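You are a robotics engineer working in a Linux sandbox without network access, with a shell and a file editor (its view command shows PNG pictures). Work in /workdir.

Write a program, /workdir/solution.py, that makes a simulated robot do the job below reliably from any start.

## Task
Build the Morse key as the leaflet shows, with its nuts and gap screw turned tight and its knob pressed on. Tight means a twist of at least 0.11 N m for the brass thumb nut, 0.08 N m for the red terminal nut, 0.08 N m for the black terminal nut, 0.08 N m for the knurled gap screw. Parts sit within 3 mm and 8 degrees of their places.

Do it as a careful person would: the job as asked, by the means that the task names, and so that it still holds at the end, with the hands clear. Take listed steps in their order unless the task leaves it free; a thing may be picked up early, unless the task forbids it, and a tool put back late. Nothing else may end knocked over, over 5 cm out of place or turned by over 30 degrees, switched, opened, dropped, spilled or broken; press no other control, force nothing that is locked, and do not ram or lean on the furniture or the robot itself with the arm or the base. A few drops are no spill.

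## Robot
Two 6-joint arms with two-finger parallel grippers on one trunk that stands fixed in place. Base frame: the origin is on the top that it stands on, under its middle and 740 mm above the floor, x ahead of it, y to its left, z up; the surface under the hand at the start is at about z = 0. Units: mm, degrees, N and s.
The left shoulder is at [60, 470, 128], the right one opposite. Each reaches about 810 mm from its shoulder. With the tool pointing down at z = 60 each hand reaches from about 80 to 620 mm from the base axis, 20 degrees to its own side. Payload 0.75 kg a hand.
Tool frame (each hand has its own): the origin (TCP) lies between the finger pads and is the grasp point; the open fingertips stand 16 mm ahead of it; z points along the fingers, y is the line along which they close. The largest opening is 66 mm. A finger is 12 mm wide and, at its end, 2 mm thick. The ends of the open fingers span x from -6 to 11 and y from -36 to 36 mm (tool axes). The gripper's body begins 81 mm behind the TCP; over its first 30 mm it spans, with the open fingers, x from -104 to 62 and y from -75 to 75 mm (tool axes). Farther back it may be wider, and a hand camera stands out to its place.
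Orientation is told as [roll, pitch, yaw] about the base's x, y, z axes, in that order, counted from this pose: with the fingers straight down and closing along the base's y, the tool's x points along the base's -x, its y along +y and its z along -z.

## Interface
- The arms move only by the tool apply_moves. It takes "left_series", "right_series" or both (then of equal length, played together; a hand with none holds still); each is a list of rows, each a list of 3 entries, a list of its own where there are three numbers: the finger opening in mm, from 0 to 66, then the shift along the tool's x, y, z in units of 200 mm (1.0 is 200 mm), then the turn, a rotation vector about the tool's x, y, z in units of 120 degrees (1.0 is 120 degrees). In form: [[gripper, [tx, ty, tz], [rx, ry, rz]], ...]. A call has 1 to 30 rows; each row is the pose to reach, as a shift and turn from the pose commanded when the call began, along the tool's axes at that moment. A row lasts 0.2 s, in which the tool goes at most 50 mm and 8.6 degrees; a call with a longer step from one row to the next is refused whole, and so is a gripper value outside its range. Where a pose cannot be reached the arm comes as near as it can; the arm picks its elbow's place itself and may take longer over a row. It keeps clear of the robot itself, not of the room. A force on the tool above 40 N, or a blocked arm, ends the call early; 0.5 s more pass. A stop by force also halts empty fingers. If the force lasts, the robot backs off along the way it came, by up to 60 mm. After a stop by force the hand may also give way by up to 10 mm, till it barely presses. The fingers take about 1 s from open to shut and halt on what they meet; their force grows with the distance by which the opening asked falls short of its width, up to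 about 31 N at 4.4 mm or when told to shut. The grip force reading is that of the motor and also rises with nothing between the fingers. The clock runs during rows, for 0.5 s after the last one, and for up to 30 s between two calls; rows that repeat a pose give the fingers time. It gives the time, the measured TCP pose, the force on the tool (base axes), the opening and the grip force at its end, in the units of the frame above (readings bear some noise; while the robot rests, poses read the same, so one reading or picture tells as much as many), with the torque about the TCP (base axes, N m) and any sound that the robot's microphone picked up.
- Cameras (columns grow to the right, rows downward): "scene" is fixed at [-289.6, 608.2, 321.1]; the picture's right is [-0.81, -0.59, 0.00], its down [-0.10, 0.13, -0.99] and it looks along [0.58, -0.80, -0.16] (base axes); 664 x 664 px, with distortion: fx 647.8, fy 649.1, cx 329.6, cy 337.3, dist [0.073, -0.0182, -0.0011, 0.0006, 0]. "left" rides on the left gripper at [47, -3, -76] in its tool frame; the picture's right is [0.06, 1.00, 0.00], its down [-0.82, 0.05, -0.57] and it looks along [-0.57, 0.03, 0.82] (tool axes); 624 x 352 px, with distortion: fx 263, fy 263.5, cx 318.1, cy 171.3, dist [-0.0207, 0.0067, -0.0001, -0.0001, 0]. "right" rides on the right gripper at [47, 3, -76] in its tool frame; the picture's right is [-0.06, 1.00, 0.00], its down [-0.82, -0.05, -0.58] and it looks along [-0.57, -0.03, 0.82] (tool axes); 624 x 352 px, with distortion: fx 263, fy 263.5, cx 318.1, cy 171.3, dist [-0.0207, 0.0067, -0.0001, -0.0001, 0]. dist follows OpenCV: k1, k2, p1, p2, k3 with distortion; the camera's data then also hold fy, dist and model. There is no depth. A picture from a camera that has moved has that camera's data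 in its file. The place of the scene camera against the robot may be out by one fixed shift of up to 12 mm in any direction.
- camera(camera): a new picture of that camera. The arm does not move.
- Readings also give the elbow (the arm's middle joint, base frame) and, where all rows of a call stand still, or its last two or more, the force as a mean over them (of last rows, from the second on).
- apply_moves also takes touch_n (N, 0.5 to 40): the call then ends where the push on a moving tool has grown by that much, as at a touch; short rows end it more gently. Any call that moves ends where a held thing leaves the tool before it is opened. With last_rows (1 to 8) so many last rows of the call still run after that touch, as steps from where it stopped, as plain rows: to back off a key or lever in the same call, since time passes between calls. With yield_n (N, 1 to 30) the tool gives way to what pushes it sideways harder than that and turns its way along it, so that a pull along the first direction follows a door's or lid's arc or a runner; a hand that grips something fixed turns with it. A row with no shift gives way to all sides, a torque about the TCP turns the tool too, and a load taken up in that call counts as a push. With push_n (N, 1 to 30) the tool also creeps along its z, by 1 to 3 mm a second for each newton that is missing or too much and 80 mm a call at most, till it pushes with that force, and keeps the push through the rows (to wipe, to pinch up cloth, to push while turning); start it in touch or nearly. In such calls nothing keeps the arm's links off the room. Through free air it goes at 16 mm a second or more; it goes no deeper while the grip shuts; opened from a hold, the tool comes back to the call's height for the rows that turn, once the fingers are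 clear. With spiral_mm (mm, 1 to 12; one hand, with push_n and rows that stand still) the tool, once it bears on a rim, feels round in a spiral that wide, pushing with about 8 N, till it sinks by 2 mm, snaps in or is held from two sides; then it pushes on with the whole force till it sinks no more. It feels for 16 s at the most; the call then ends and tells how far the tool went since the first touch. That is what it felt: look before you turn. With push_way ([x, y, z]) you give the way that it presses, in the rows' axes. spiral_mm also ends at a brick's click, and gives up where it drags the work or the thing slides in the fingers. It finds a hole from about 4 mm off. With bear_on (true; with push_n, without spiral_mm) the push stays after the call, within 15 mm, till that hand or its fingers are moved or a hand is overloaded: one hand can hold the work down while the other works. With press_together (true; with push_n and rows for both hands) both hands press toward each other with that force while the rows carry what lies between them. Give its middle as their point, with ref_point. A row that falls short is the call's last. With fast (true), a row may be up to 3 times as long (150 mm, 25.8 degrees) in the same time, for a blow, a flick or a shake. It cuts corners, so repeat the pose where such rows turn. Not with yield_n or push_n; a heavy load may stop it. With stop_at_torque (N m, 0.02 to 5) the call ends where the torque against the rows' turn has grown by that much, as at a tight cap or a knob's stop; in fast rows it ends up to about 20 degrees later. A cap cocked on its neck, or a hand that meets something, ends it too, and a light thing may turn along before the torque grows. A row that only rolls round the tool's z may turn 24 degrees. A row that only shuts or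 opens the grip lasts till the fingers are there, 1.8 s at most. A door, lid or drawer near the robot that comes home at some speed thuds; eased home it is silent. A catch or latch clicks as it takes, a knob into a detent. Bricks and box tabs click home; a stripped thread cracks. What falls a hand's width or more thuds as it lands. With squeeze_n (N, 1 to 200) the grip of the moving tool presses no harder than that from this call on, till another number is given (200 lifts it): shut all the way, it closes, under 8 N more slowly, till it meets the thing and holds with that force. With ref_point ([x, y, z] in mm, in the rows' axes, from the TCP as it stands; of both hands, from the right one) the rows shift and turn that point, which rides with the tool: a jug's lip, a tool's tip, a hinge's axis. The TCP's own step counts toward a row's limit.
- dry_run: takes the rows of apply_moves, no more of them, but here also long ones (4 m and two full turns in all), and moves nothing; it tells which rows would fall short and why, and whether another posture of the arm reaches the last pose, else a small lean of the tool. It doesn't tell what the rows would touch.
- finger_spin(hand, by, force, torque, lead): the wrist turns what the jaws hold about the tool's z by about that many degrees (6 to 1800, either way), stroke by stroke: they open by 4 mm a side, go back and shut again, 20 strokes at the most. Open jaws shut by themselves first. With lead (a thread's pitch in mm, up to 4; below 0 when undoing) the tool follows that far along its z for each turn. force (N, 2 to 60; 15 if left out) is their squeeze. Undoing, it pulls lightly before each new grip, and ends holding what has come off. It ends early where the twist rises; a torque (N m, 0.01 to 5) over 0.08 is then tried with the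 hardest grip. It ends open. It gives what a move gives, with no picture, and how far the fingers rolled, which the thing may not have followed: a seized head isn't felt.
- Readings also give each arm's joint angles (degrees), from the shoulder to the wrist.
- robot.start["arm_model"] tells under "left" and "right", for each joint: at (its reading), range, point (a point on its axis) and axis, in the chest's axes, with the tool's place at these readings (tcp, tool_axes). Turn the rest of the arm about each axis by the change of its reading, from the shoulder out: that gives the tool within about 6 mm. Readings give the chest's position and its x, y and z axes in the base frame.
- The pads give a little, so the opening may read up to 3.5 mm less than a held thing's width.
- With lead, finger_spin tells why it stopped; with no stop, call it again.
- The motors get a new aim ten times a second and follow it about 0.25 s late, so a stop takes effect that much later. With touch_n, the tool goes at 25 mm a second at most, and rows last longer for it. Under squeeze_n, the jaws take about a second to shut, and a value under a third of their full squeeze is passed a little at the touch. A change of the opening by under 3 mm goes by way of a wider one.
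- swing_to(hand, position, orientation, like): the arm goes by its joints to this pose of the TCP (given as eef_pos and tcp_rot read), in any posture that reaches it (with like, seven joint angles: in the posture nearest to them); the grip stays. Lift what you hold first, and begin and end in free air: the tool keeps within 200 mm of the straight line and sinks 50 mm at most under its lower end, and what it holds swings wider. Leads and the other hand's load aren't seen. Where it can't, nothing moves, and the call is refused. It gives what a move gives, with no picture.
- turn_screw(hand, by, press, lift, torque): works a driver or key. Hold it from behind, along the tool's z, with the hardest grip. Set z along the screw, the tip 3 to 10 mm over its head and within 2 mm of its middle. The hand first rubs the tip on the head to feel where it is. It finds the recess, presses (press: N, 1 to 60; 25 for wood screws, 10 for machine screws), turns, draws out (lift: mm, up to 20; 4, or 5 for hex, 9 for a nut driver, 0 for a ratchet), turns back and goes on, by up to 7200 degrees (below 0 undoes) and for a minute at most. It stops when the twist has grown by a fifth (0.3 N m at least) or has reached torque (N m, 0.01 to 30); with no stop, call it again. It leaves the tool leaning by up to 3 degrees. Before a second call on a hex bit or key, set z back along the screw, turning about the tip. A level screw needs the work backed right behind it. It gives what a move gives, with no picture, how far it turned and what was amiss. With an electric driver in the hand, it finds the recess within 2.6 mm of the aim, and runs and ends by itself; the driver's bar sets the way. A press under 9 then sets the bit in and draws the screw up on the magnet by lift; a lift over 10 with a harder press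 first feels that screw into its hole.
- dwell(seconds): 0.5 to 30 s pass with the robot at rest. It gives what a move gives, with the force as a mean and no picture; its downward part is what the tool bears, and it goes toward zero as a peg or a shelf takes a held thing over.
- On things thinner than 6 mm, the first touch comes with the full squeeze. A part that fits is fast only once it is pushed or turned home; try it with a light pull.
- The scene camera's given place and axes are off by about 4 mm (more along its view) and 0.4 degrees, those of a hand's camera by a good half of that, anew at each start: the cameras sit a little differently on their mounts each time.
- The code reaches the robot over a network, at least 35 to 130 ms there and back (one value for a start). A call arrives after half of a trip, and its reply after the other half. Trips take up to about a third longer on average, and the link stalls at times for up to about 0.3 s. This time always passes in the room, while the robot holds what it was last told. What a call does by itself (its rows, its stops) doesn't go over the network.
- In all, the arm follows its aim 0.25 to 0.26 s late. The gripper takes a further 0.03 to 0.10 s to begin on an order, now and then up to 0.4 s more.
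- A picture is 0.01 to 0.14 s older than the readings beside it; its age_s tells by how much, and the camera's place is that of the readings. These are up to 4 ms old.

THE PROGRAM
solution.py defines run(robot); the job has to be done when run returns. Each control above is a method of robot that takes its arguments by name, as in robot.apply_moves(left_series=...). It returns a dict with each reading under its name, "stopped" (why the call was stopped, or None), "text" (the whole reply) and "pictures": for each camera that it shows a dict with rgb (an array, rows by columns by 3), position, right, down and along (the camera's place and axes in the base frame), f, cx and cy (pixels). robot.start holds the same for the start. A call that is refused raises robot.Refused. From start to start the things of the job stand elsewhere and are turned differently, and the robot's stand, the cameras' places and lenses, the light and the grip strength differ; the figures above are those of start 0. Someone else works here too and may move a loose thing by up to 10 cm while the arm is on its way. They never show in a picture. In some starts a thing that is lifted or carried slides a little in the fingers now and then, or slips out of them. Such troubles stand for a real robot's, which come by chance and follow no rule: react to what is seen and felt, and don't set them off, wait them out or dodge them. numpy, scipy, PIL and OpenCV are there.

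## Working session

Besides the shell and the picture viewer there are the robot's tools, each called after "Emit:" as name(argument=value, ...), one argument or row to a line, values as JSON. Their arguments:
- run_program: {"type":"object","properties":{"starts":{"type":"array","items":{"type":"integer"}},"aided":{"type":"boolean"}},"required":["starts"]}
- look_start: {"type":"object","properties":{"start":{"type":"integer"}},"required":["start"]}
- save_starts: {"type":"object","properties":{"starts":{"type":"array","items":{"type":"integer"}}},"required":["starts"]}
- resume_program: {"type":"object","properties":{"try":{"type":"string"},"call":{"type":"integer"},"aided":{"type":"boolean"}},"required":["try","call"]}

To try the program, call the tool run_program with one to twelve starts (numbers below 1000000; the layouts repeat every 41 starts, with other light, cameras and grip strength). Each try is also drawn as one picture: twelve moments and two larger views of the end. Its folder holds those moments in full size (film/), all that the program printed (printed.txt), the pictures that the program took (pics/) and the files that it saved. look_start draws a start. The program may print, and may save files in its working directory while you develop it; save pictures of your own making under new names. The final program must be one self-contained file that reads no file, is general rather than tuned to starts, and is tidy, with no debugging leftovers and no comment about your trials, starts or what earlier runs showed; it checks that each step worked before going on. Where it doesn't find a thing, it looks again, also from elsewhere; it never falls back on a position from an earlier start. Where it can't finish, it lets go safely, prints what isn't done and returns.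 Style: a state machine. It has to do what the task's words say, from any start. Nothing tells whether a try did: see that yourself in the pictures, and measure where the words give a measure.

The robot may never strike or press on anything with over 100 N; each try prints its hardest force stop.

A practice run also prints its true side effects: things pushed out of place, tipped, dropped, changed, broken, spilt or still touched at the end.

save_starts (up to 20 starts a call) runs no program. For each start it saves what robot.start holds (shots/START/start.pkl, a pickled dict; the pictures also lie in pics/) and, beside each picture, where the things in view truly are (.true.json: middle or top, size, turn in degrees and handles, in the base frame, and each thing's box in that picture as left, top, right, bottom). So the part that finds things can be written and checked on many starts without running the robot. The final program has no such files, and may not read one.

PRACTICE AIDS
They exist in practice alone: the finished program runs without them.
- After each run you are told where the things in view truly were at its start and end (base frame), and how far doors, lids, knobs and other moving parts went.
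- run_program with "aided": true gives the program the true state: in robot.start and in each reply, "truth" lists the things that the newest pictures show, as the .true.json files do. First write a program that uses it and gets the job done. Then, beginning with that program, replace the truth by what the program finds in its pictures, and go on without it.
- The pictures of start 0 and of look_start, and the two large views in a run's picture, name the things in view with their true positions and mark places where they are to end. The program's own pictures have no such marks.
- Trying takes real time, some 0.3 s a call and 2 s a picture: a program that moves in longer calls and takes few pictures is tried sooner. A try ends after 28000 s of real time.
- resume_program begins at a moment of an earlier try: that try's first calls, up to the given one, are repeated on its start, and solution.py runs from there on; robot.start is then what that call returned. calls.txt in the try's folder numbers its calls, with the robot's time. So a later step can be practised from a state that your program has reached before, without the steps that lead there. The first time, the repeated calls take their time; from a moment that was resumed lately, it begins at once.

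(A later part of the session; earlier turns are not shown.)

View /workdir/pics/a.png

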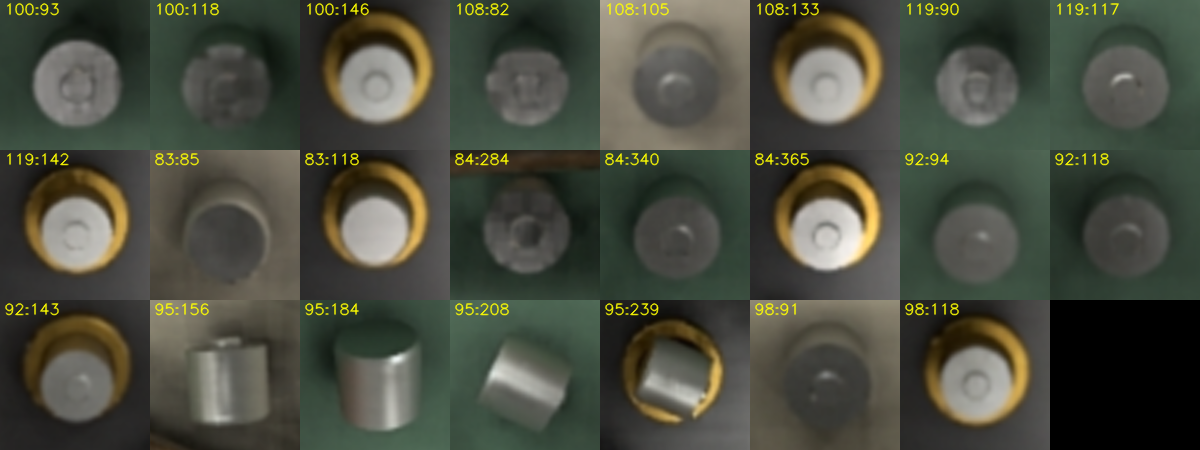

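```bash
cd /workdir; wc -l src/*; cat src/70_machine.py
```

```text
   11 src/00_head.py
   96 src/10_geom.py
   74 src/20_shapes.py
   55 src/25_models.py
   71 src/27_kinds.py
   24 src/28_palette.py
  179 src/30_sight.py
  105 src/35_fit.py
  149 src/37_chart.py
  113 src/38_rest.py
  166 src/40_chain.py
  202 src/45_arm.py
  143 src/50_plan.py
  169 src/60_rig.py
  439 src/70_machine.py
 1996 total


# ------------------------------------------------------------------ the state machine

class State(Enum):
    SURVEY = auto()      # sweep the table with both cameras
    CALIBRATE = auto()   # measure the base, and the arms against it
    CHART = auto()       # find the board, the obstacles and the parts in the survey
    SEEK = auto()        # look closely at the likeliest place of the next part
    GRASP = auto()       # take it
    SET_DOWN = auto()    # put it on a free spot: to stand it up, or for the other arm
    INSERT = auto()      # lower it into its place
    PRESS = auto()       # push the knob home
    CHECK = auto()       # see that it is there
    TIGHTEN = auto()     # screw it down
    NEXT = auto()        # go on to the leaflet's next part
    RECOVER = auto()     # get clear after a move that ended early
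    FINISH = auto()      # let go, take the hands away and report
    DONE = auto()


class Builder:
    """Each state is a method of the same name that returns the next state."""

    MOST_STATES = 90
    MOST_SURVEYS = 6
    SQUEEZE = 15
    SNUG, TIGHT = 0.08, 0.15

    def __init__(self, robot):
        self.refused = robot.Refused
        self.rig = Rig(robot)
        self.todo = list(STEPS)
        self.shots, self.base_known = [], False
        self.sightings, self.planner = {}, None
        self.begin_step()

    def begin_step(self):
        self.states = self.surveys = self.setbacks = 0
        self.rejected = []
        self.part = self.held = None
        self.fresh = self.placed = self.fastened = False

    @property
    def step(self):
        return self.todo[0]

    def run(self, state=State.SURVEY):
        while state is not State.DONE:
            state = self.advance(state)

    def advance(self, state):
        self.states += 1
        if self.states > self.MOST_STATES or self.surveys > self.MOST_SURVEYS:
            state = State.FINISH
        try:
            return getattr(self, state.name.lower())()
        except (Halted, self.refused) as trouble:
            self.set_back(f"a move ended early ({trouble})")
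            return State.RECOVER

    def set_back(self, reason):
        print(f"{self.step.kind.name}: {reason}")
        self.setbacks += 1
        if self.planner:
            self.planner.whim = min(0.7 * self.setbacks, 4.0)

    def resume(self):
        """The state that goes on from where the part now is."""
        if self.planner is None or not self.base_known:
            return State.SURVEY
        if self.placed:
            return State.CHECK
        if self.held is None:
            return State.SEEK
        direct = self.planner.worth_seating(self.rig.arm, self.step.kind, self.rig.seat(self.step), self.rig.key, inv(self.held.at))
        return State.INSERT if direct else State.SET_DOWN

    # finding

    def views(self):
        return [self.rig.view(*shot) for shot in self.shots]

    def survey(self):
        lane = LANES[self.surveys % len(LANES)] if self.base_known else LANES[0]
        self.shots = self.rig.sweep(*lane)
        self.surveys += 1
        self.fresh, self.rejected = True, []
        return State.CHART if self.base_known else State.CALIBRATE

    def calibrate(self):
        rig = self.rig
        for _, rough in Grid(*TABLE_AREA).find(self.views(), plate, count=2):
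            rough = shifted(rough, UP * (BOARD_TOP - rough[2, 3]))
            first = rig.arm if self.held else rig.nearest(rough[:3, 3])
            others = [] if self.held else [arm for arm in rig.arms if arm is not first]
            self.base_known = rig.calibrate(first, rough) and all(rig.calibrate(arm, None) for arm in others)
            if self.base_known:
                return State.CHART
            self.set_back("the base isn't where it seemed to be")
        return State.SURVEY

    def chart(self):
        rig, views = self.rig, self.views()
        rig.chart = rig.chart or Chart(views)
        rig.chart.raise_bodies(rig.known() + [(TRUNK, np.eye(4))])
        self.planner = self.planner or Planner(rig.arms, rig.chart)
        kinds = [step.kind for step in self.todo]
        found = {kind: rig.chart.find(views, kind, rig.known()) for kind in dict.fromkeys(kinds)}
        self.sightings = share_out(found, {kind: kinds.count(kind) for kind in found})
        self.shots = []
        return self.resume()

    def seek(self):
        rig, kind = self.rig, self.step.kind
        sightings = self.sightings[kind]
        if not sightings or sightings[0][0] < 0.25 - 0.04 * self.surveys:
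            return State.SURVEY
        spot = sightings.pop(0)[1][:3, 3]
        vantage = self.planner.vantage(rig.nearest(spot), spot)
        if vantage is None or self.is_rejected(spot):
            return State.SEEK
        rig.use(rig.nearest(spot))
        rig.travel(vantage, 66)
        view = rig.look()
        around = Grid(spot - 140 - kind.size[0] / 2, spot + 140 + kind.size[0] / 2).find([view], kind, rig.known())
        self.part = self.recognise(view, [at for _, at in around if norm((at[:3, 3] - spot)[:2]) < 40])
        if self.part is not None:
            self.expect_at(self.part.middle)
            rig.chart.refresh(view, self.part)
            return State.GRASP
        self.set_back("not at the place where it was seen")
        self.rejected.append(spot[:2])
        others = [found[0][1][:3, 3] for other, found in self.sightings.items() if found and other is not kind]
        moved = [(score, at) for score, at in around
                 if score > 0.35 and not self.is_rejected(at[:3, 3]) and all(norm((at[:3, 3] - place)[:2]) > 20 for place in others)]
        sightings[:0] = moved[:1]
        return State.SEEK if moved or self.fresh else State.SURVEY

    def expect_at(self, place):
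        self.sightings[self.step.kind].insert(0, (1.0, level_pose(place)))

    def is_rejected(self, spot):
        return any(norm(spot[:2] - place) < 15 for place in self.rejected)

    def recognise(self, view, sightings):
        """The wanted part, if the view shows it at one of these sightings and no other missing part explains the sight better."""
        kind, known, chart = self.step.kind, self.rig.known(), self.rig.chart
        rivals = {step.kind for step in self.todo if step.kind.stuff == kind.stuff and step.kind.round and kind.round} - {kind}
        for sighting in sightings[:4]:
            part = identify(view, kind, sighting, chart, known)
            if part.score > 4 - min(self.surveys, 4) and all(identify(view, rival, sighting, chart, known).score < part.score for rival in rivals):
                return part
        return None

    # taking and setting down

    def grasp(self):
        rig, kind = self.rig, self.step.kind
        arm, grip, opening = self.planner.picking(self.part, rig.seat(self.step), rig.key)
        if arm is None:
            self.set_back("no arm can take it there")
            self.rejected.append(self.part.at[:2, 3])
            return State.SEEK
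        rig.use(arm)
        hand = self.part.at @ grip
        back = UP - 0.5 * hand[:3, 2] * [1, 1, 0]
        rig.travel(arm.over(shifted(hand, 45 * back), 0), opening)
        if not self.follow_part(rig.look()):
            return self.lose_part("it is gone")
        arm.lower_to(shifted(self.part.at @ grip, 20 * UP))
        view = rig.look()
        if not self.follow_part(view):
            return self.lose_part("it is gone")
        part, self.part = self.part, right_way_round(view, self.part, rig.known())
        if self.part is not part:
            arm.rise(50)
            return State.GRASP
        for floor in (0, BOARD_TOP) if self.part.doubt[2, 2] > 0.5 and not kind.stand else ():
            if abs(self.part.bottom - floor) < 3.5:
                self.part = self.part.grounded(floor)
        arm.settle(shifted(self.part.at @ grip, 3 * UP), PAD, 1.0, 4)
        arm.settle(self.part.at @ grip, PAD, 0.8, 4)
        arm.shut(self.SQUEEZE)
        if abs(arm.gap - kind.width) > 3.0:
            if arm.gap < 2:
                self.rejected.append(self.part.middle[:2])
            arm.open(opening)
            return self.lose_part("the fingers didn't close on it")
        self.held = clamped(self.part, arm.hand)
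        self.held = self.seen_in_hand(rig.look(self.carried()))
        self.sightings[kind].pop(0)
        arm.rise(60)
        return self.resume() if self.holding() else State.RECOVER

    def follow_part(self, view):
        seen = self.part.seen(view, self.rig.known())
        if seen.score > -4:
            self.part = seen
        return self.part is seen

    def lose_part(self, reason):
        self.set_back(reason)
        self.fresh = False
        self.rig.arm.rise(60)
        return State.SEEK

    def holding(self):
        return self.held is not None and abs(self.rig.arm.gap - self.held.kind.width) < 4.0

    def carried(self):
        at = self.rig.arm.hand @ self.held.at
        return [(self.held.kind.shape_at(at), at)]

    def seen_in_hand(self, view):
        """The held part in the hand's frame as this view shows it; it may have slid in the fingers."""
        hand = self.rig.arm.hand
        firm, slid = (Part(self.held.kind, hand @ self.held.at, turned_spread(self.held.doubt + more, hand)).seen(view, self.rig.known())
                      for more in (0, spread_of([2.5, 0, 2.5, 0, 6, 0])))
        part = slid if slid.score > max(firm.score, 0) + 4 else firm
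        return Part(part.kind, inv(hand) @ part.at, self.held.doubt, part.score) if part.score > 0 else self.held

    def let_go(self, opening):
        self.rig.arm.push(-2)
        self.held = None
        self.rig.arm.open(opening)
        self.rig.arm.rise(50)

    def set_down(self):
        rig, arm, kind = self.rig, self.rig.arm, self.step.kind
        at = self.planner.setting_down(arm, kind, inv(self.held.at))
        hand = at @ inv(self.held.at)
        rig.travel(shifted(hand, 20 * UP))
        if not self.holding():
            return State.RECOVER
        arm.settle(shifted(hand, 8 * UP), self.held.at[:3, 3], 2.0, 3)
        arm.bear_down(hand, self.held.at[:3, 3], 2.5, 4.0)
        self.let_go(kind.width + 17)
        self.expect_at(carry(at, [0, 0, kind.middle]))
        return State.SEEK

    # putting in

    def goal(self, spin, height):
        """The hand's pose that has the held part over its seat, with its underside at this height over the base's foot."""
        seat = self.rig.seat(self.step) @ level_pose((0, 0, height - self.step.seat[2]), spin)
        return seat @ inv(self.held.at)

    def height(self):
        return carry(inv(self.rig.key) @ self.rig.arm.hand, self.held.at[:3, 3])[2]

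    def take_aim(self):
        view = self.rig.look(self.carried())
        if self.step.on_lever:
            self.rig.follow_lever(view, self.carried())
        self.held = self.seen_in_hand(view)

    def insert(self):
        rig, arm, step = self.rig, self.rig.arm, self.step
        spin = self.planner.seating(arm, step.kind, rig.seat(step), rig.key, inv(self.held.at))[1]
        rig.travel(self.goal(spin, step.entry + 20))
        if not self.holding():
            return State.RECOVER
        self.take_aim()
        if rig.key_quality is not None and rig.key_quality < 0.2:
            self.set_back("the base isn't where it was")
            self.base_known = False
            return State.SURVEY
        for _ in range(2):
            miss = offset(arm.hand, self.goal(spin, step.entry + 20))
            if norm(miss[:2]) > 9 or miss[2] > 12 or norm(miss[3:5]) > 3:
                arm.lower_to(self.goal(spin, step.entry + 20))
                self.take_aim()
        arm.settle(self.goal(spin, step.entry + 8), self.held.at[:3, 3], 1.0, 4)
        self.take_aim()
        if not self.slide_on(spin):
            self.set_back("it didn't go in")
            arm.push(-2)
            arm.rise(60)
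            return State.SET_DOWN if self.setbacks % 3 == 0 else State.INSERT
        self.placed = True
        self.let_go(release_gap(step.kind))
        return State.CHECK

    def slide_on(self, spin):
        """Lower the held part on its pin or into its ring, stirring it where it sticks; tells whether it went in."""
        arm, step, point = self.rig.arm, self.step, self.held.at[:3, 3]
        depth, home = step.entry - step.slides_to, self.goal(spin, step.slides_to)
        arm.settle(self.goal(spin, step.entry + 3), point, 0.5, 7)
        arm.bear_down(self.goal(spin, step.entry), point, 3.0, 2.0)
        arm.bear_down(home, point, 3.0, 3.0)
        for radius in (1.5, 2.3, 3.2):
            if self.height() > step.slides_to + min(3.0, 0.4 * depth):
                arm.stir(point, radius)
                arm.bear_down(home, point, 2.5 + radius / 2, 3.0)
        self.rig.calibration.loosen_key(1.0)
        return self.height() < step.entry - min(4.0, 0.55 * depth) and norm(arm.miss(home, point)[:2]) < 4

    def press(self):
        rig, step = self.rig, self.step
        arm = self.hover(step.slides_to + KNOB_HEIGHT + 25, 66)
        top = self.astride(step.slides_to + KNOB_HEIGHT, THUMB)
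        arm.shut(200)
        arm.settle(shifted(top, 10 * UP), THUMB, 1.0, 4)
        arm.settle(shifted(top, 4 * UP), THUMB, 0.7, 5)
        arm.heard.clear()
        arm.bear_down(shifted(top, -8 * UP), THUMB, 3.0, 3.0)
        for force in range(6, 25, 2):
            if arm.has_heard("snap") or norm(arm.miss(top, THUMB)[:2]) > 7:
                break
            arm.push(force)
        arm.push(0)
        arm.rise(45)
        arm.open(66)
        self.fastened = arm.has_heard("snap") and not arm.has_heard("pop")
        if not self.fastened:
            self.set_back("it didn't snap on")
        return State.CHECK

    def seen_seated(self):
        """The part as a new look shows it near its seat, and its offset from where it should now be."""
        rig, step = self.rig, self.step
        view = rig.look()
        rig.follow_lever(view)
        expected = shifted(rig.seat(step), UP * (0 if self.fastened else step.slides_to - step.seat[2]))
        doubt = spread_of([1.5, 1.5, 2, 3, 3, 0.1 if step.kind.round else 2])
        near, far = (Part(step.kind, expected, scale * doubt).seen(view, rig.known()) for scale in (1, 9))
        part = far if far.score > max(near.score, 2) + 6 else near
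        return part, offset(expected, part.at)

    def check(self):
        rig, step = self.rig, self.step
        self.part, miss = self.seen_seated()
        for aside in (70, -70):
            if self.part.score < 2:
                self.hover(step.entry + 60, 66, aside)
                self.part, miss = self.seen_seated()
        absent = self.part.score < 2
        if self.fastened:
            if step.spin_tips and not absent and miss[2] > 3.2 and self.setbacks < 3:
                self.set_back("it isn't all the way down")
                self.fastened = False
                return State.TIGHTEN
        elif absent or norm(miss[:2]) > 4 or miss[2] > max(3.5, 0.6 * (step.entry - step.slides_to)) or self.part.tilt > 14:
            self.set_back("it didn't stay in its place")
            self.placed = self.fresh = False
            self.expect_at(self.part.middle)
            return State.SEEK if absent else State.GRASP
        elif step.slides_to > step.seat[2]:
            return State.TIGHTEN if step.spin_tips else State.PRESS
        rig.built[step] = inv(rig.key) @ (self.part.at if step.kind is lever else rig.seat(step))
        return State.NEXT

    # screwing down

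    def astride(self, height, point=TIP, yaw=None):
        """The upright hand with a point of it on the seat's axis, at this height over the base's foot."""
        axes = hand_axes(heading(-self.rig.arm.hand[:3, 0]) if yaw is None else yaw)
        return pose(self.rig.seat(self.step)[:3, 3] + UP * (height - self.step.seat[2]) - axes @ point, axes)

    def hover(self, height, opening, aside=0):
        """Bring the nearer hand over the seat, facing the base, and measure where it is."""
        rig = self.rig
        place = rig.seat(self.step)[:3, 3]
        arm = rig.use(rig.nearest(place))
        rig.travel(arm.over(self.astride(height, yaw=heading(rig.key[:3, 3] - place) + aside), 0), opening)
        view = rig.look()
        if self.step.on_lever:
            rig.follow_lever(view)
        return arm

    def tighten(self):
        step, opening = self.step, release_gap(self.step.kind)
        arm = self.hover(step.spin_tips + 40, opening)
        snug = False
        for _ in range(14):
            arm.roll(-30 if snug else -150)
            too_high = -arm.miss(self.astride(step.spin_tips), TIP)[2]
            if too_high < -3:
                arm.rise(25)
            if not -3 <= too_high < 12:
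                arm.lower_to(self.astride(step.spin_tips + 14))
                arm.settle(self.astride(step.spin_tips + 3), TIP, 1.0, 4)
            arm.settle(self.astride(step.spin_tips), TIP, 0.7, 5)
            arm.shut(200)
            if abs(arm.gap - step.kind.width) > 4:
                self.set_back("it isn't between the fingers")
                break
            self.fastened = snug and arm.roll(30, 3.0, stop_at_torque=self.TIGHT)
            if self.fastened:
                break
            snug = arm.roll(150, stop_at_torque=self.SNUG)
            arm.open(opening)
        self.rig.calibration.loosen_key(1.5)
        arm.open(opening)
        arm.rise(50)
        return State.CHECK

    # going on and giving up

    def next(self):
        print(f"{self.todo.pop(0).kind.name}: done")
        self.rig.chart.raise_bodies(self.rig.known() + [(TRUNK, np.eye(4))])
        self.planner.whim = 0.0
        self.begin_step()
        return State.SEEK if self.todo else State.FINISH

    def recover(self):
        arm = self.rig.arm
        if self.held is not None:
            arm.shut(self.SQUEEZE)
            if not self.holding():
                self.set_back("it has left the fingers")
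                self.held, self.fresh = None, False
                self.expect_at(np.append(arm.hand[:2, 3], BOARD_TOP))
        if self.held is None and arm.opening == 0:
            arm.open(release_gap(self.step.kind))
        arm.rise(60)
        for other in self.rig.arms:
            if other.adrift:
                other.resync()
        return self.resume()

    def finish(self):
        try:
            if self.holding():
                self.set_down()
            elif self.rig.arm.opening == 0:
                self.rig.arm.open(45)
            for arm in sorted(self.rig.arms, key=lambda arm: arm is not self.rig.arm):
                self.rig.park(arm)
        except (Halted, self.refused) as trouble:
            print(f"The hands couldn't be taken away: {trouble}")
        print("Not done: " + ", ".join(step.kind.name for step in self.todo) if self.todo else "The Morse key is built.")
        return State.DONE


def run(robot):
    Builder(robot).run()
```

```bash
cd /workdir; cat src/38_rest.py src/27_kinds.py src/25_models.py
```

```text
# ------------------------------------------------------------------ loose parts

@dataclass
class Part:
    """A loose part with its pose and the covariance of that."""

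    kind: Kind
    at: np.ndarray
    doubt: np.ndarray
    score: float = 0.0

    @property
    def body(self):
        return self.kind.shape_at(self.at), self.at

    @property
    def tilt(self):
        return angle_between(self.at[:3, 2], UP)

    @property
    def middle(self):
        return carry(self.at, [0, 0, self.kind.middle])

    @property
    def bottom(self):
        return carry(self.at, self.kind.shape.points)[:, 2].min()

    def seen(self, view, known):
        """The part as this view corrects it."""
        fit = view.fit(*self.body, self.doubt + spread_of([0.5, 0.5, 0.4, 0.1, 0.1, 0.1]), known)
        return Part(self.kind, fit.place, fit.doubt, fit.score)

    def grounded(self, floor):
        """The part, given that it rests on this floor."""
        gain = self.doubt[2] / (self.doubt[2, 2] + 1)
        return Part(self.kind, nudged(self.at, gain * (floor - self.bottom)), self.doubt - np.outer(gain, self.doubt[2]), self.score)

    def overturned(self):
        """The part standing on its other end."""
        at = pose(self.at[:3, 3], turn([0, 0 if self.tilt > 90 else 180, 0]))
        return Part(self.kind, shifted(at, UP * (self.bottom - carry(at, self.kind.shape.points)[:, 2].min())), self.doubt)


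def resting(kind, tilt, yaw, floor, view, spot):
    """The pose of a part at rest on that floor, with its top leaning toward that yaw, that the view shows on that spot."""
    at = pose(axes=turn([0, 0, yaw]) @ turn([0, tilt, 0]))
    at[2, 3] = floor - carry(at, kind.shape.points)[:, 2].min()
    middle = carry(at, [0, 0, kind.level if tilt < 45 else kind.middle if tilt < 135 else kind.level / 3])
    ray = spot - view.camera[:3, 3]
    return shifted(at, view.camera[:3, 3] + ray * (middle[2] - view.camera[2, 3]) / ray[2] - middle)


def floor_under(view, kind, spot, chart, key):
    """The height of what a part that is seen on this spot rests on, and the doubt in that."""
    ray, top = spot - view.camera[:3, 3], key[2, 3] + PLATE.points[:, 2].max()
    if kind.round and covers(plate, key, spot + ray * (top + kind.level - spot[2]) / ray[2], -4):
        return top, 2
    inside = chart.inside[chart.cells(spot)]
    if abs(inside) < 7:
        return BOARD_TOP / 2 + 0.8 * kind.stand, 4
    return BOARD_TOP * (inside > 0) + 0.8 * kind.stand, 4 if kind.stand else 1


def identify(view, kind, sighting, chart, known):
    """The way of resting that best explains a sighting as a part of this kind. The key's base is the first known thing."""
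    spot, parts = sighting[:3, 3], []
    floor, unsure = floor_under(view, kind, spot, chart, known[0][1])
    for tilt in kind.tilts:
        lying = 0 < tilt < 135
        yaws = range(0, 360, 30) if lying else [0] if kind.round else heading(sighting[:3, 0]) + np.arange(0, kind.period, 180)
        shift, turning = (2, 12 if lying else 0.1) if kind.round else (4, 4)
        for yaw in yaws:
            at = resting(kind, tilt, yaw, floor, view, spot)
            part = Part(kind, at, spread_of([shift, shift, unsure, 1, 1, turning])).seen(view, known)
            part.score -= lying * (4 if kind.stuff == STEEL else 2)
            parts.append(part)
    best = max(parts, key=lambda part: part.score)
    if best.tilt > 135 and parts[0].score + 6 > best.score:
        parts[0].score, best = best.score, parts[0]
    return best


def roughness(view, part):
    """How much the middle of a standing part's upper face differs from a smooth shading."""
    places = np.mgrid[-4:4:21j, -4:4:21j].reshape(2, -1).T
    places = places[np.linalg.norm(places, axis=1) < 4]
    face = np.column_stack([places, np.full(len(places), part.kind.level if part.tilt < 90 else 0)])
    shade = np.log(view.sample(view.picture.rgb.sum(axis=2), carry(part.at, face)[None])[0] + 30)
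    smooth = np.column_stack([np.ones(len(places)), places, places ** 2, places.prod(axis=1)])
    return np.percentile(np.abs(shade - smooth @ np.linalg.lstsq(smooth, shade, rcond=None)[0]), 96)


def right_way_round(view, part, known):
    """A near view tells on which end a part stands."""
    if 45 < part.tilt < 135 or max(part.kind.tilts) < 135:
        return part
    other = part.overturned().seen(view, known)
    upright, overturned = (part, other) if part.tilt < 90 else (other, part)
    if part.kind is stud:
        return upright if roughness(view, part) > 0.04 else overturned
    return upright if upright.score + (8 if part.kind is thumb_nut else 2) > overturned.score else overturned


def clamped(part, hand):
    """A part in the frame of the hand that has shut on it: the fingers centre it and line it up with their pads."""
    at = inv(hand) @ part.at
    middle = carry(at, [0, 0, part.kind.middle]) * [1, 0, 1]
    along = 2 if part.kind.round else 0
    axes = swing(at[:3, along], at[:3, along] * [1, 0, 1]) @ at[:3, :3]
    doubt = turned_spread(part.doubt, inv(hand)) * np.outer(*[[1, 0, 1, 0, 0, 0]] * 2)
    return Part(part.kind, pose(middle - part.kind.middle * axes[:, 2], axes), doubt + spread_of([0.3, 0.2, 0.3, 0.5, 1.5, 0.3]))


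@dataclass(frozen=True, eq=False)
class Kind:
    """What is known of a sort of part. Its frame has z up from its underside, and x along it if it is long."""

    name: str
    shape: Shape
    stuff: int
    size: tuple             # length and width of the patch that it shows from above
    level: float            # height of that patch over its underside
    middle: float = 0.0     # height of the middle of its widest piece
    tips: float = 0.0       # height of the fingertips when it is held upright
    width: float = 0.0      # the opening that holds it
    tilts: tuple = (0,)     # the tilts at which it can rest
    steady: float = 0.0     # a tilt from which it falls back upright
    stand: float = 0.0      # height of the supports on which it is laid out
    period: int = 15        # the turn after which it looks the same

    @property
    def round(self):
        return self.size[0] == self.size[1]

    @cached_property
    def lying(self):
        """Its shape when it lies: steel then shows by its edges alone, and polished brass in its own colour."""
        steel = self.stuff == STEEL
        return Shape(*(Solid(solid.points, MIRROR if steel else self.stuff if solid.stuff == MIRROR else solid.stuff, steel)
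                       for solid in self.shape.solids if solid.stuff == HOLE or np.ptp(solid.points[:, 2]) > 1))

    def shape_at(self, at):
        return self.lying if abs(at[2, 2]) < 0.6 else self.shape


spring = Kind("coil spring", SPRING, BLUE, (12, 12), 9, 6.8, 4.5, 12.1, (0, 90), 16)
stud = Kind("contact stud", STUD, STEEL, (13, 13), 11, 6.0, 5.8, 12.2, (0, 90, 180), 20)
lever = Kind("lever", LEVER, BRASS, (146, 13), 7, 5.0, 0.5, 11.6, stand=10, period=360)
bridge = Kind("bridge", BRIDGE, BRASS, (76, 24), 4, 3.3, 0.5, 23.3, stand=9, period=180)
thumb_nut = Kind("brass thumb nut", THUMB_NUT, BRASS, (19, 19), 12, 8.5, 4.5, 17.8, (0, 90, 180), 18)
gap_screw = Kind("gap screw", GAP_SCREW, STEEL, (17, 17), 30, 26.3, 22.5, 16.5, (0, 90, 180))
disc = Kind("finger disc", DISC, BLACK, (44, 44), 2, 1.9, -1.5, 43.2, stand=10)
knob = Kind("knob", KNOB, BLACK, (28, 28), 19, 20.0, 14.0, 27.5, (0, 74, 175), 10)
black_nut = Kind("black terminal nut", BLACK_NUT, BLACK, (18, 18), 11, 7.5, 4.5, 16.8, (0, 90, 180), 20)
red_nut = Kind("red terminal nut", RED_NUT, RED, (18, 18), 11, 7.5, 4.5, 16.8, (0, 90, 180), 20)
plate = Kind("base", BASE, BLACK, (200, 92), 22, period=360)


@dataclass(frozen=True, eq=False)
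class Step:
    """One part of the leaflet. Places and heights are in the frame of the key's base."""

    kind: Kind
    seat: tuple             # where its underside ends
    entry: float            # the height at which it meets its pin, ring or slot
    slides_to: float        # the height to which it slides before it is turned or pressed
    yaw: float = 0.0
    spin_tips: float = 0.0  # for a threaded part, the height of the fingertips while they turn it
    on_lever: bool = False


STEPS = (Step(spring, (24, 0, 22), 30.7, 22),
         Step(stud, (56, 0, 22.5), 26.9, 22.5),
         Step(lever, (10, 0, 36), 47.4, 36),
         Step(bridge, (-16, 0, 47.4), 67, 47.4, yaw=90),
         Step(thumb_nut, (-16, -28, 54), 67, 59, spin_tips=59.5),
         Step(thumb_nut, (-16, 28, 54), 67, 59, spin_tips=59.5),
         Step(gap_screw, (-52, 0, 28.5), 45.7, 34.4, spin_tips=53, on_lever=True),
         Step(disc, (71, 0, 45.7), 62, 45.7, on_lever=True),
         Step(knob, (71, 0, 49.5), 62, 51, on_lever=True),
         Step(black_nut, (-84, 32, 27.5), 39.8, 32.3, spin_tips=32),
         Step(red_nut, (-84, -32, 27.5), 39.8, 32.3, spin_tips=32))


def finger_pair(gap):
    """Both fingers in the tool's frame: the two wedges that end in the tips, and all that they hide."""
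    def level(xs, ys, z, side):
        return [(x, side * (y + gap / 2), z) for x in xs for y in ys]

    wedges, roots = [], []
    for side in (-1, 1):
        knee = level((-16.4, 17.9), (3.9, 15.0), -26, side)
        wedges.append(Solid(level((-1.5, 8.3), (-0.2, 1.75), 15.6, side) + knee, FINGER, False))
        roots.append(Solid(knee + level((-20.8, 20.7), (4.5, 19), -38, side), FINGER, False))
        roots.append(Solid(level((-19.8, 19.7), (4.5, 18), -35, side) + level((-22.8, 25.2), (5, 21), -43, side)
                           + level((-26.8, 27.2), (6, 22), -62, side), FINGER, False))
    return Shape(*wedges), Shape(*roots)


def base_shape():
    """The key's base; x runs from the terminals to the contact ring, z up from the board."""
    solids = [block((-100, 100), (-46, 46), (2.9, 22), BLACK, 3.7, 3.5),
              rod(10.5, 22, 23.7, RED, (-84, -32), creases=False),
              rod(4.8, 22, 28.7, BRASS, (-52, 0), sides=16),
              post(3.0, 22, 30.7, BRASS, (24, 0)),
              turned([(9.75, 22), (9.75, 25.9), (8.75, 26.9)], BRASS, (56, 0), creases=False)]
    for side in (-1, 1):
        solids += [block((-28, -4), sorted((9 * side, 36.9 * side)), (22, 47.4), BRASS),
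                   post(2.35, 47.4, 67, BRASS, (-16, 28 * side)),
                   rod(6.95, 23.7, 27.5, BRASS, (-84, 32 * side), sides=6, axes=turn([0, 0, 30])),
                   post(2.5, 27.5, 39.8, BRASS, (-84, 32 * side))]
    return Shape(*solids)


BOARD_TOP, BOARD_RIM = 9.0, 4.0
TRUNK = Shape(rod(52, 0, 55, BLACK), rod(38, 0, 100, BLACK), rod(28, 0, 500, BLACK))
BASE = base_shape()
PLATE = BASE.solids[0]
SPRING = Shape(rod(6.25, 0, 13.6, BLUE, creases=False))
STUD = Shape(rod(6.5, 0, 11, MIRROR, creases=False), rod(2.5, 11, 13, STEEL, sides=12, creases=False),
             mark(6.5, 11, STEEL), mark(6.5, 0, STEEL))
LEVER = Shape(block((-73, 72.7), (-6.1, 6.1), (0, 10), BRASS, 3.5),
              block((-31.6, -20.4), (-8.2, 8.2), (0, 10.02), BRASS, creases=False),
              rod(2.5, -17.4, 17.4, STEEL, (-26, 0, 9), sides=12, axes=turn([90, 0, 0]), creases=False),
              block((-28.3, -23.7), (-8.2, 8.2), (10, 10.1), STEEL, creases=False),
              post(3.0, 10, 26.2, STEEL, (61, 0)), mark(2.8, 10, at=(-62, 0)))
BRIDGE = Shape(block((-38, 38), (-12, 12), (0, 6.5), BRASS, 5), mark(2.9, 6.5, at=(28, 0)), mark(2.9, 6.5, at=(-28, 0)))
THUMB_NUT = Shape(rod(7.1, 0, 3.5, MIRROR, creases=False), rod(9.3, 3.5, 13.5, MIRROR, creases=False),
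                  mark(9.3, 13.5, BRASS), mark(3.2, 13.55), mark(9.3, 3.5, BRASS), mark(7.1, 0, BRASS), mark(3.2, -0.05))
GAP_SCREW = Shape(rod(2.5, 0, 18, MIRROR, sides=12, creases=False), rod(4, 18, 21, MIRROR, sides=12, creases=False),
                  rod(8.7, 21, 31.8, MIRROR, creases=False), mark(8.7, 31.8, STEEL))
DISC = Shape(rod(22, 0, 3.8, BLACK, sides=36, creases=False))
KNOB = Shape(rod(8.8, 0, 15.3, BLACK, creases=False),
             turned([(13.5, 15.3), (14.5, 20.8), (14.5, 21.9), (12, 25.5), (3, 28)], BLACK, creases=False))
KNOB_HEIGHT = KNOB.points[:, 2].max()
BLACK_NUT, RED_NUT = (Shape(turned([(8.95, 0), (8.95, 12.4), (7.4, 16.8)], stuff, creases=False), mark(3.0, 0))
                      for stuff in (BLACK, RED))
```

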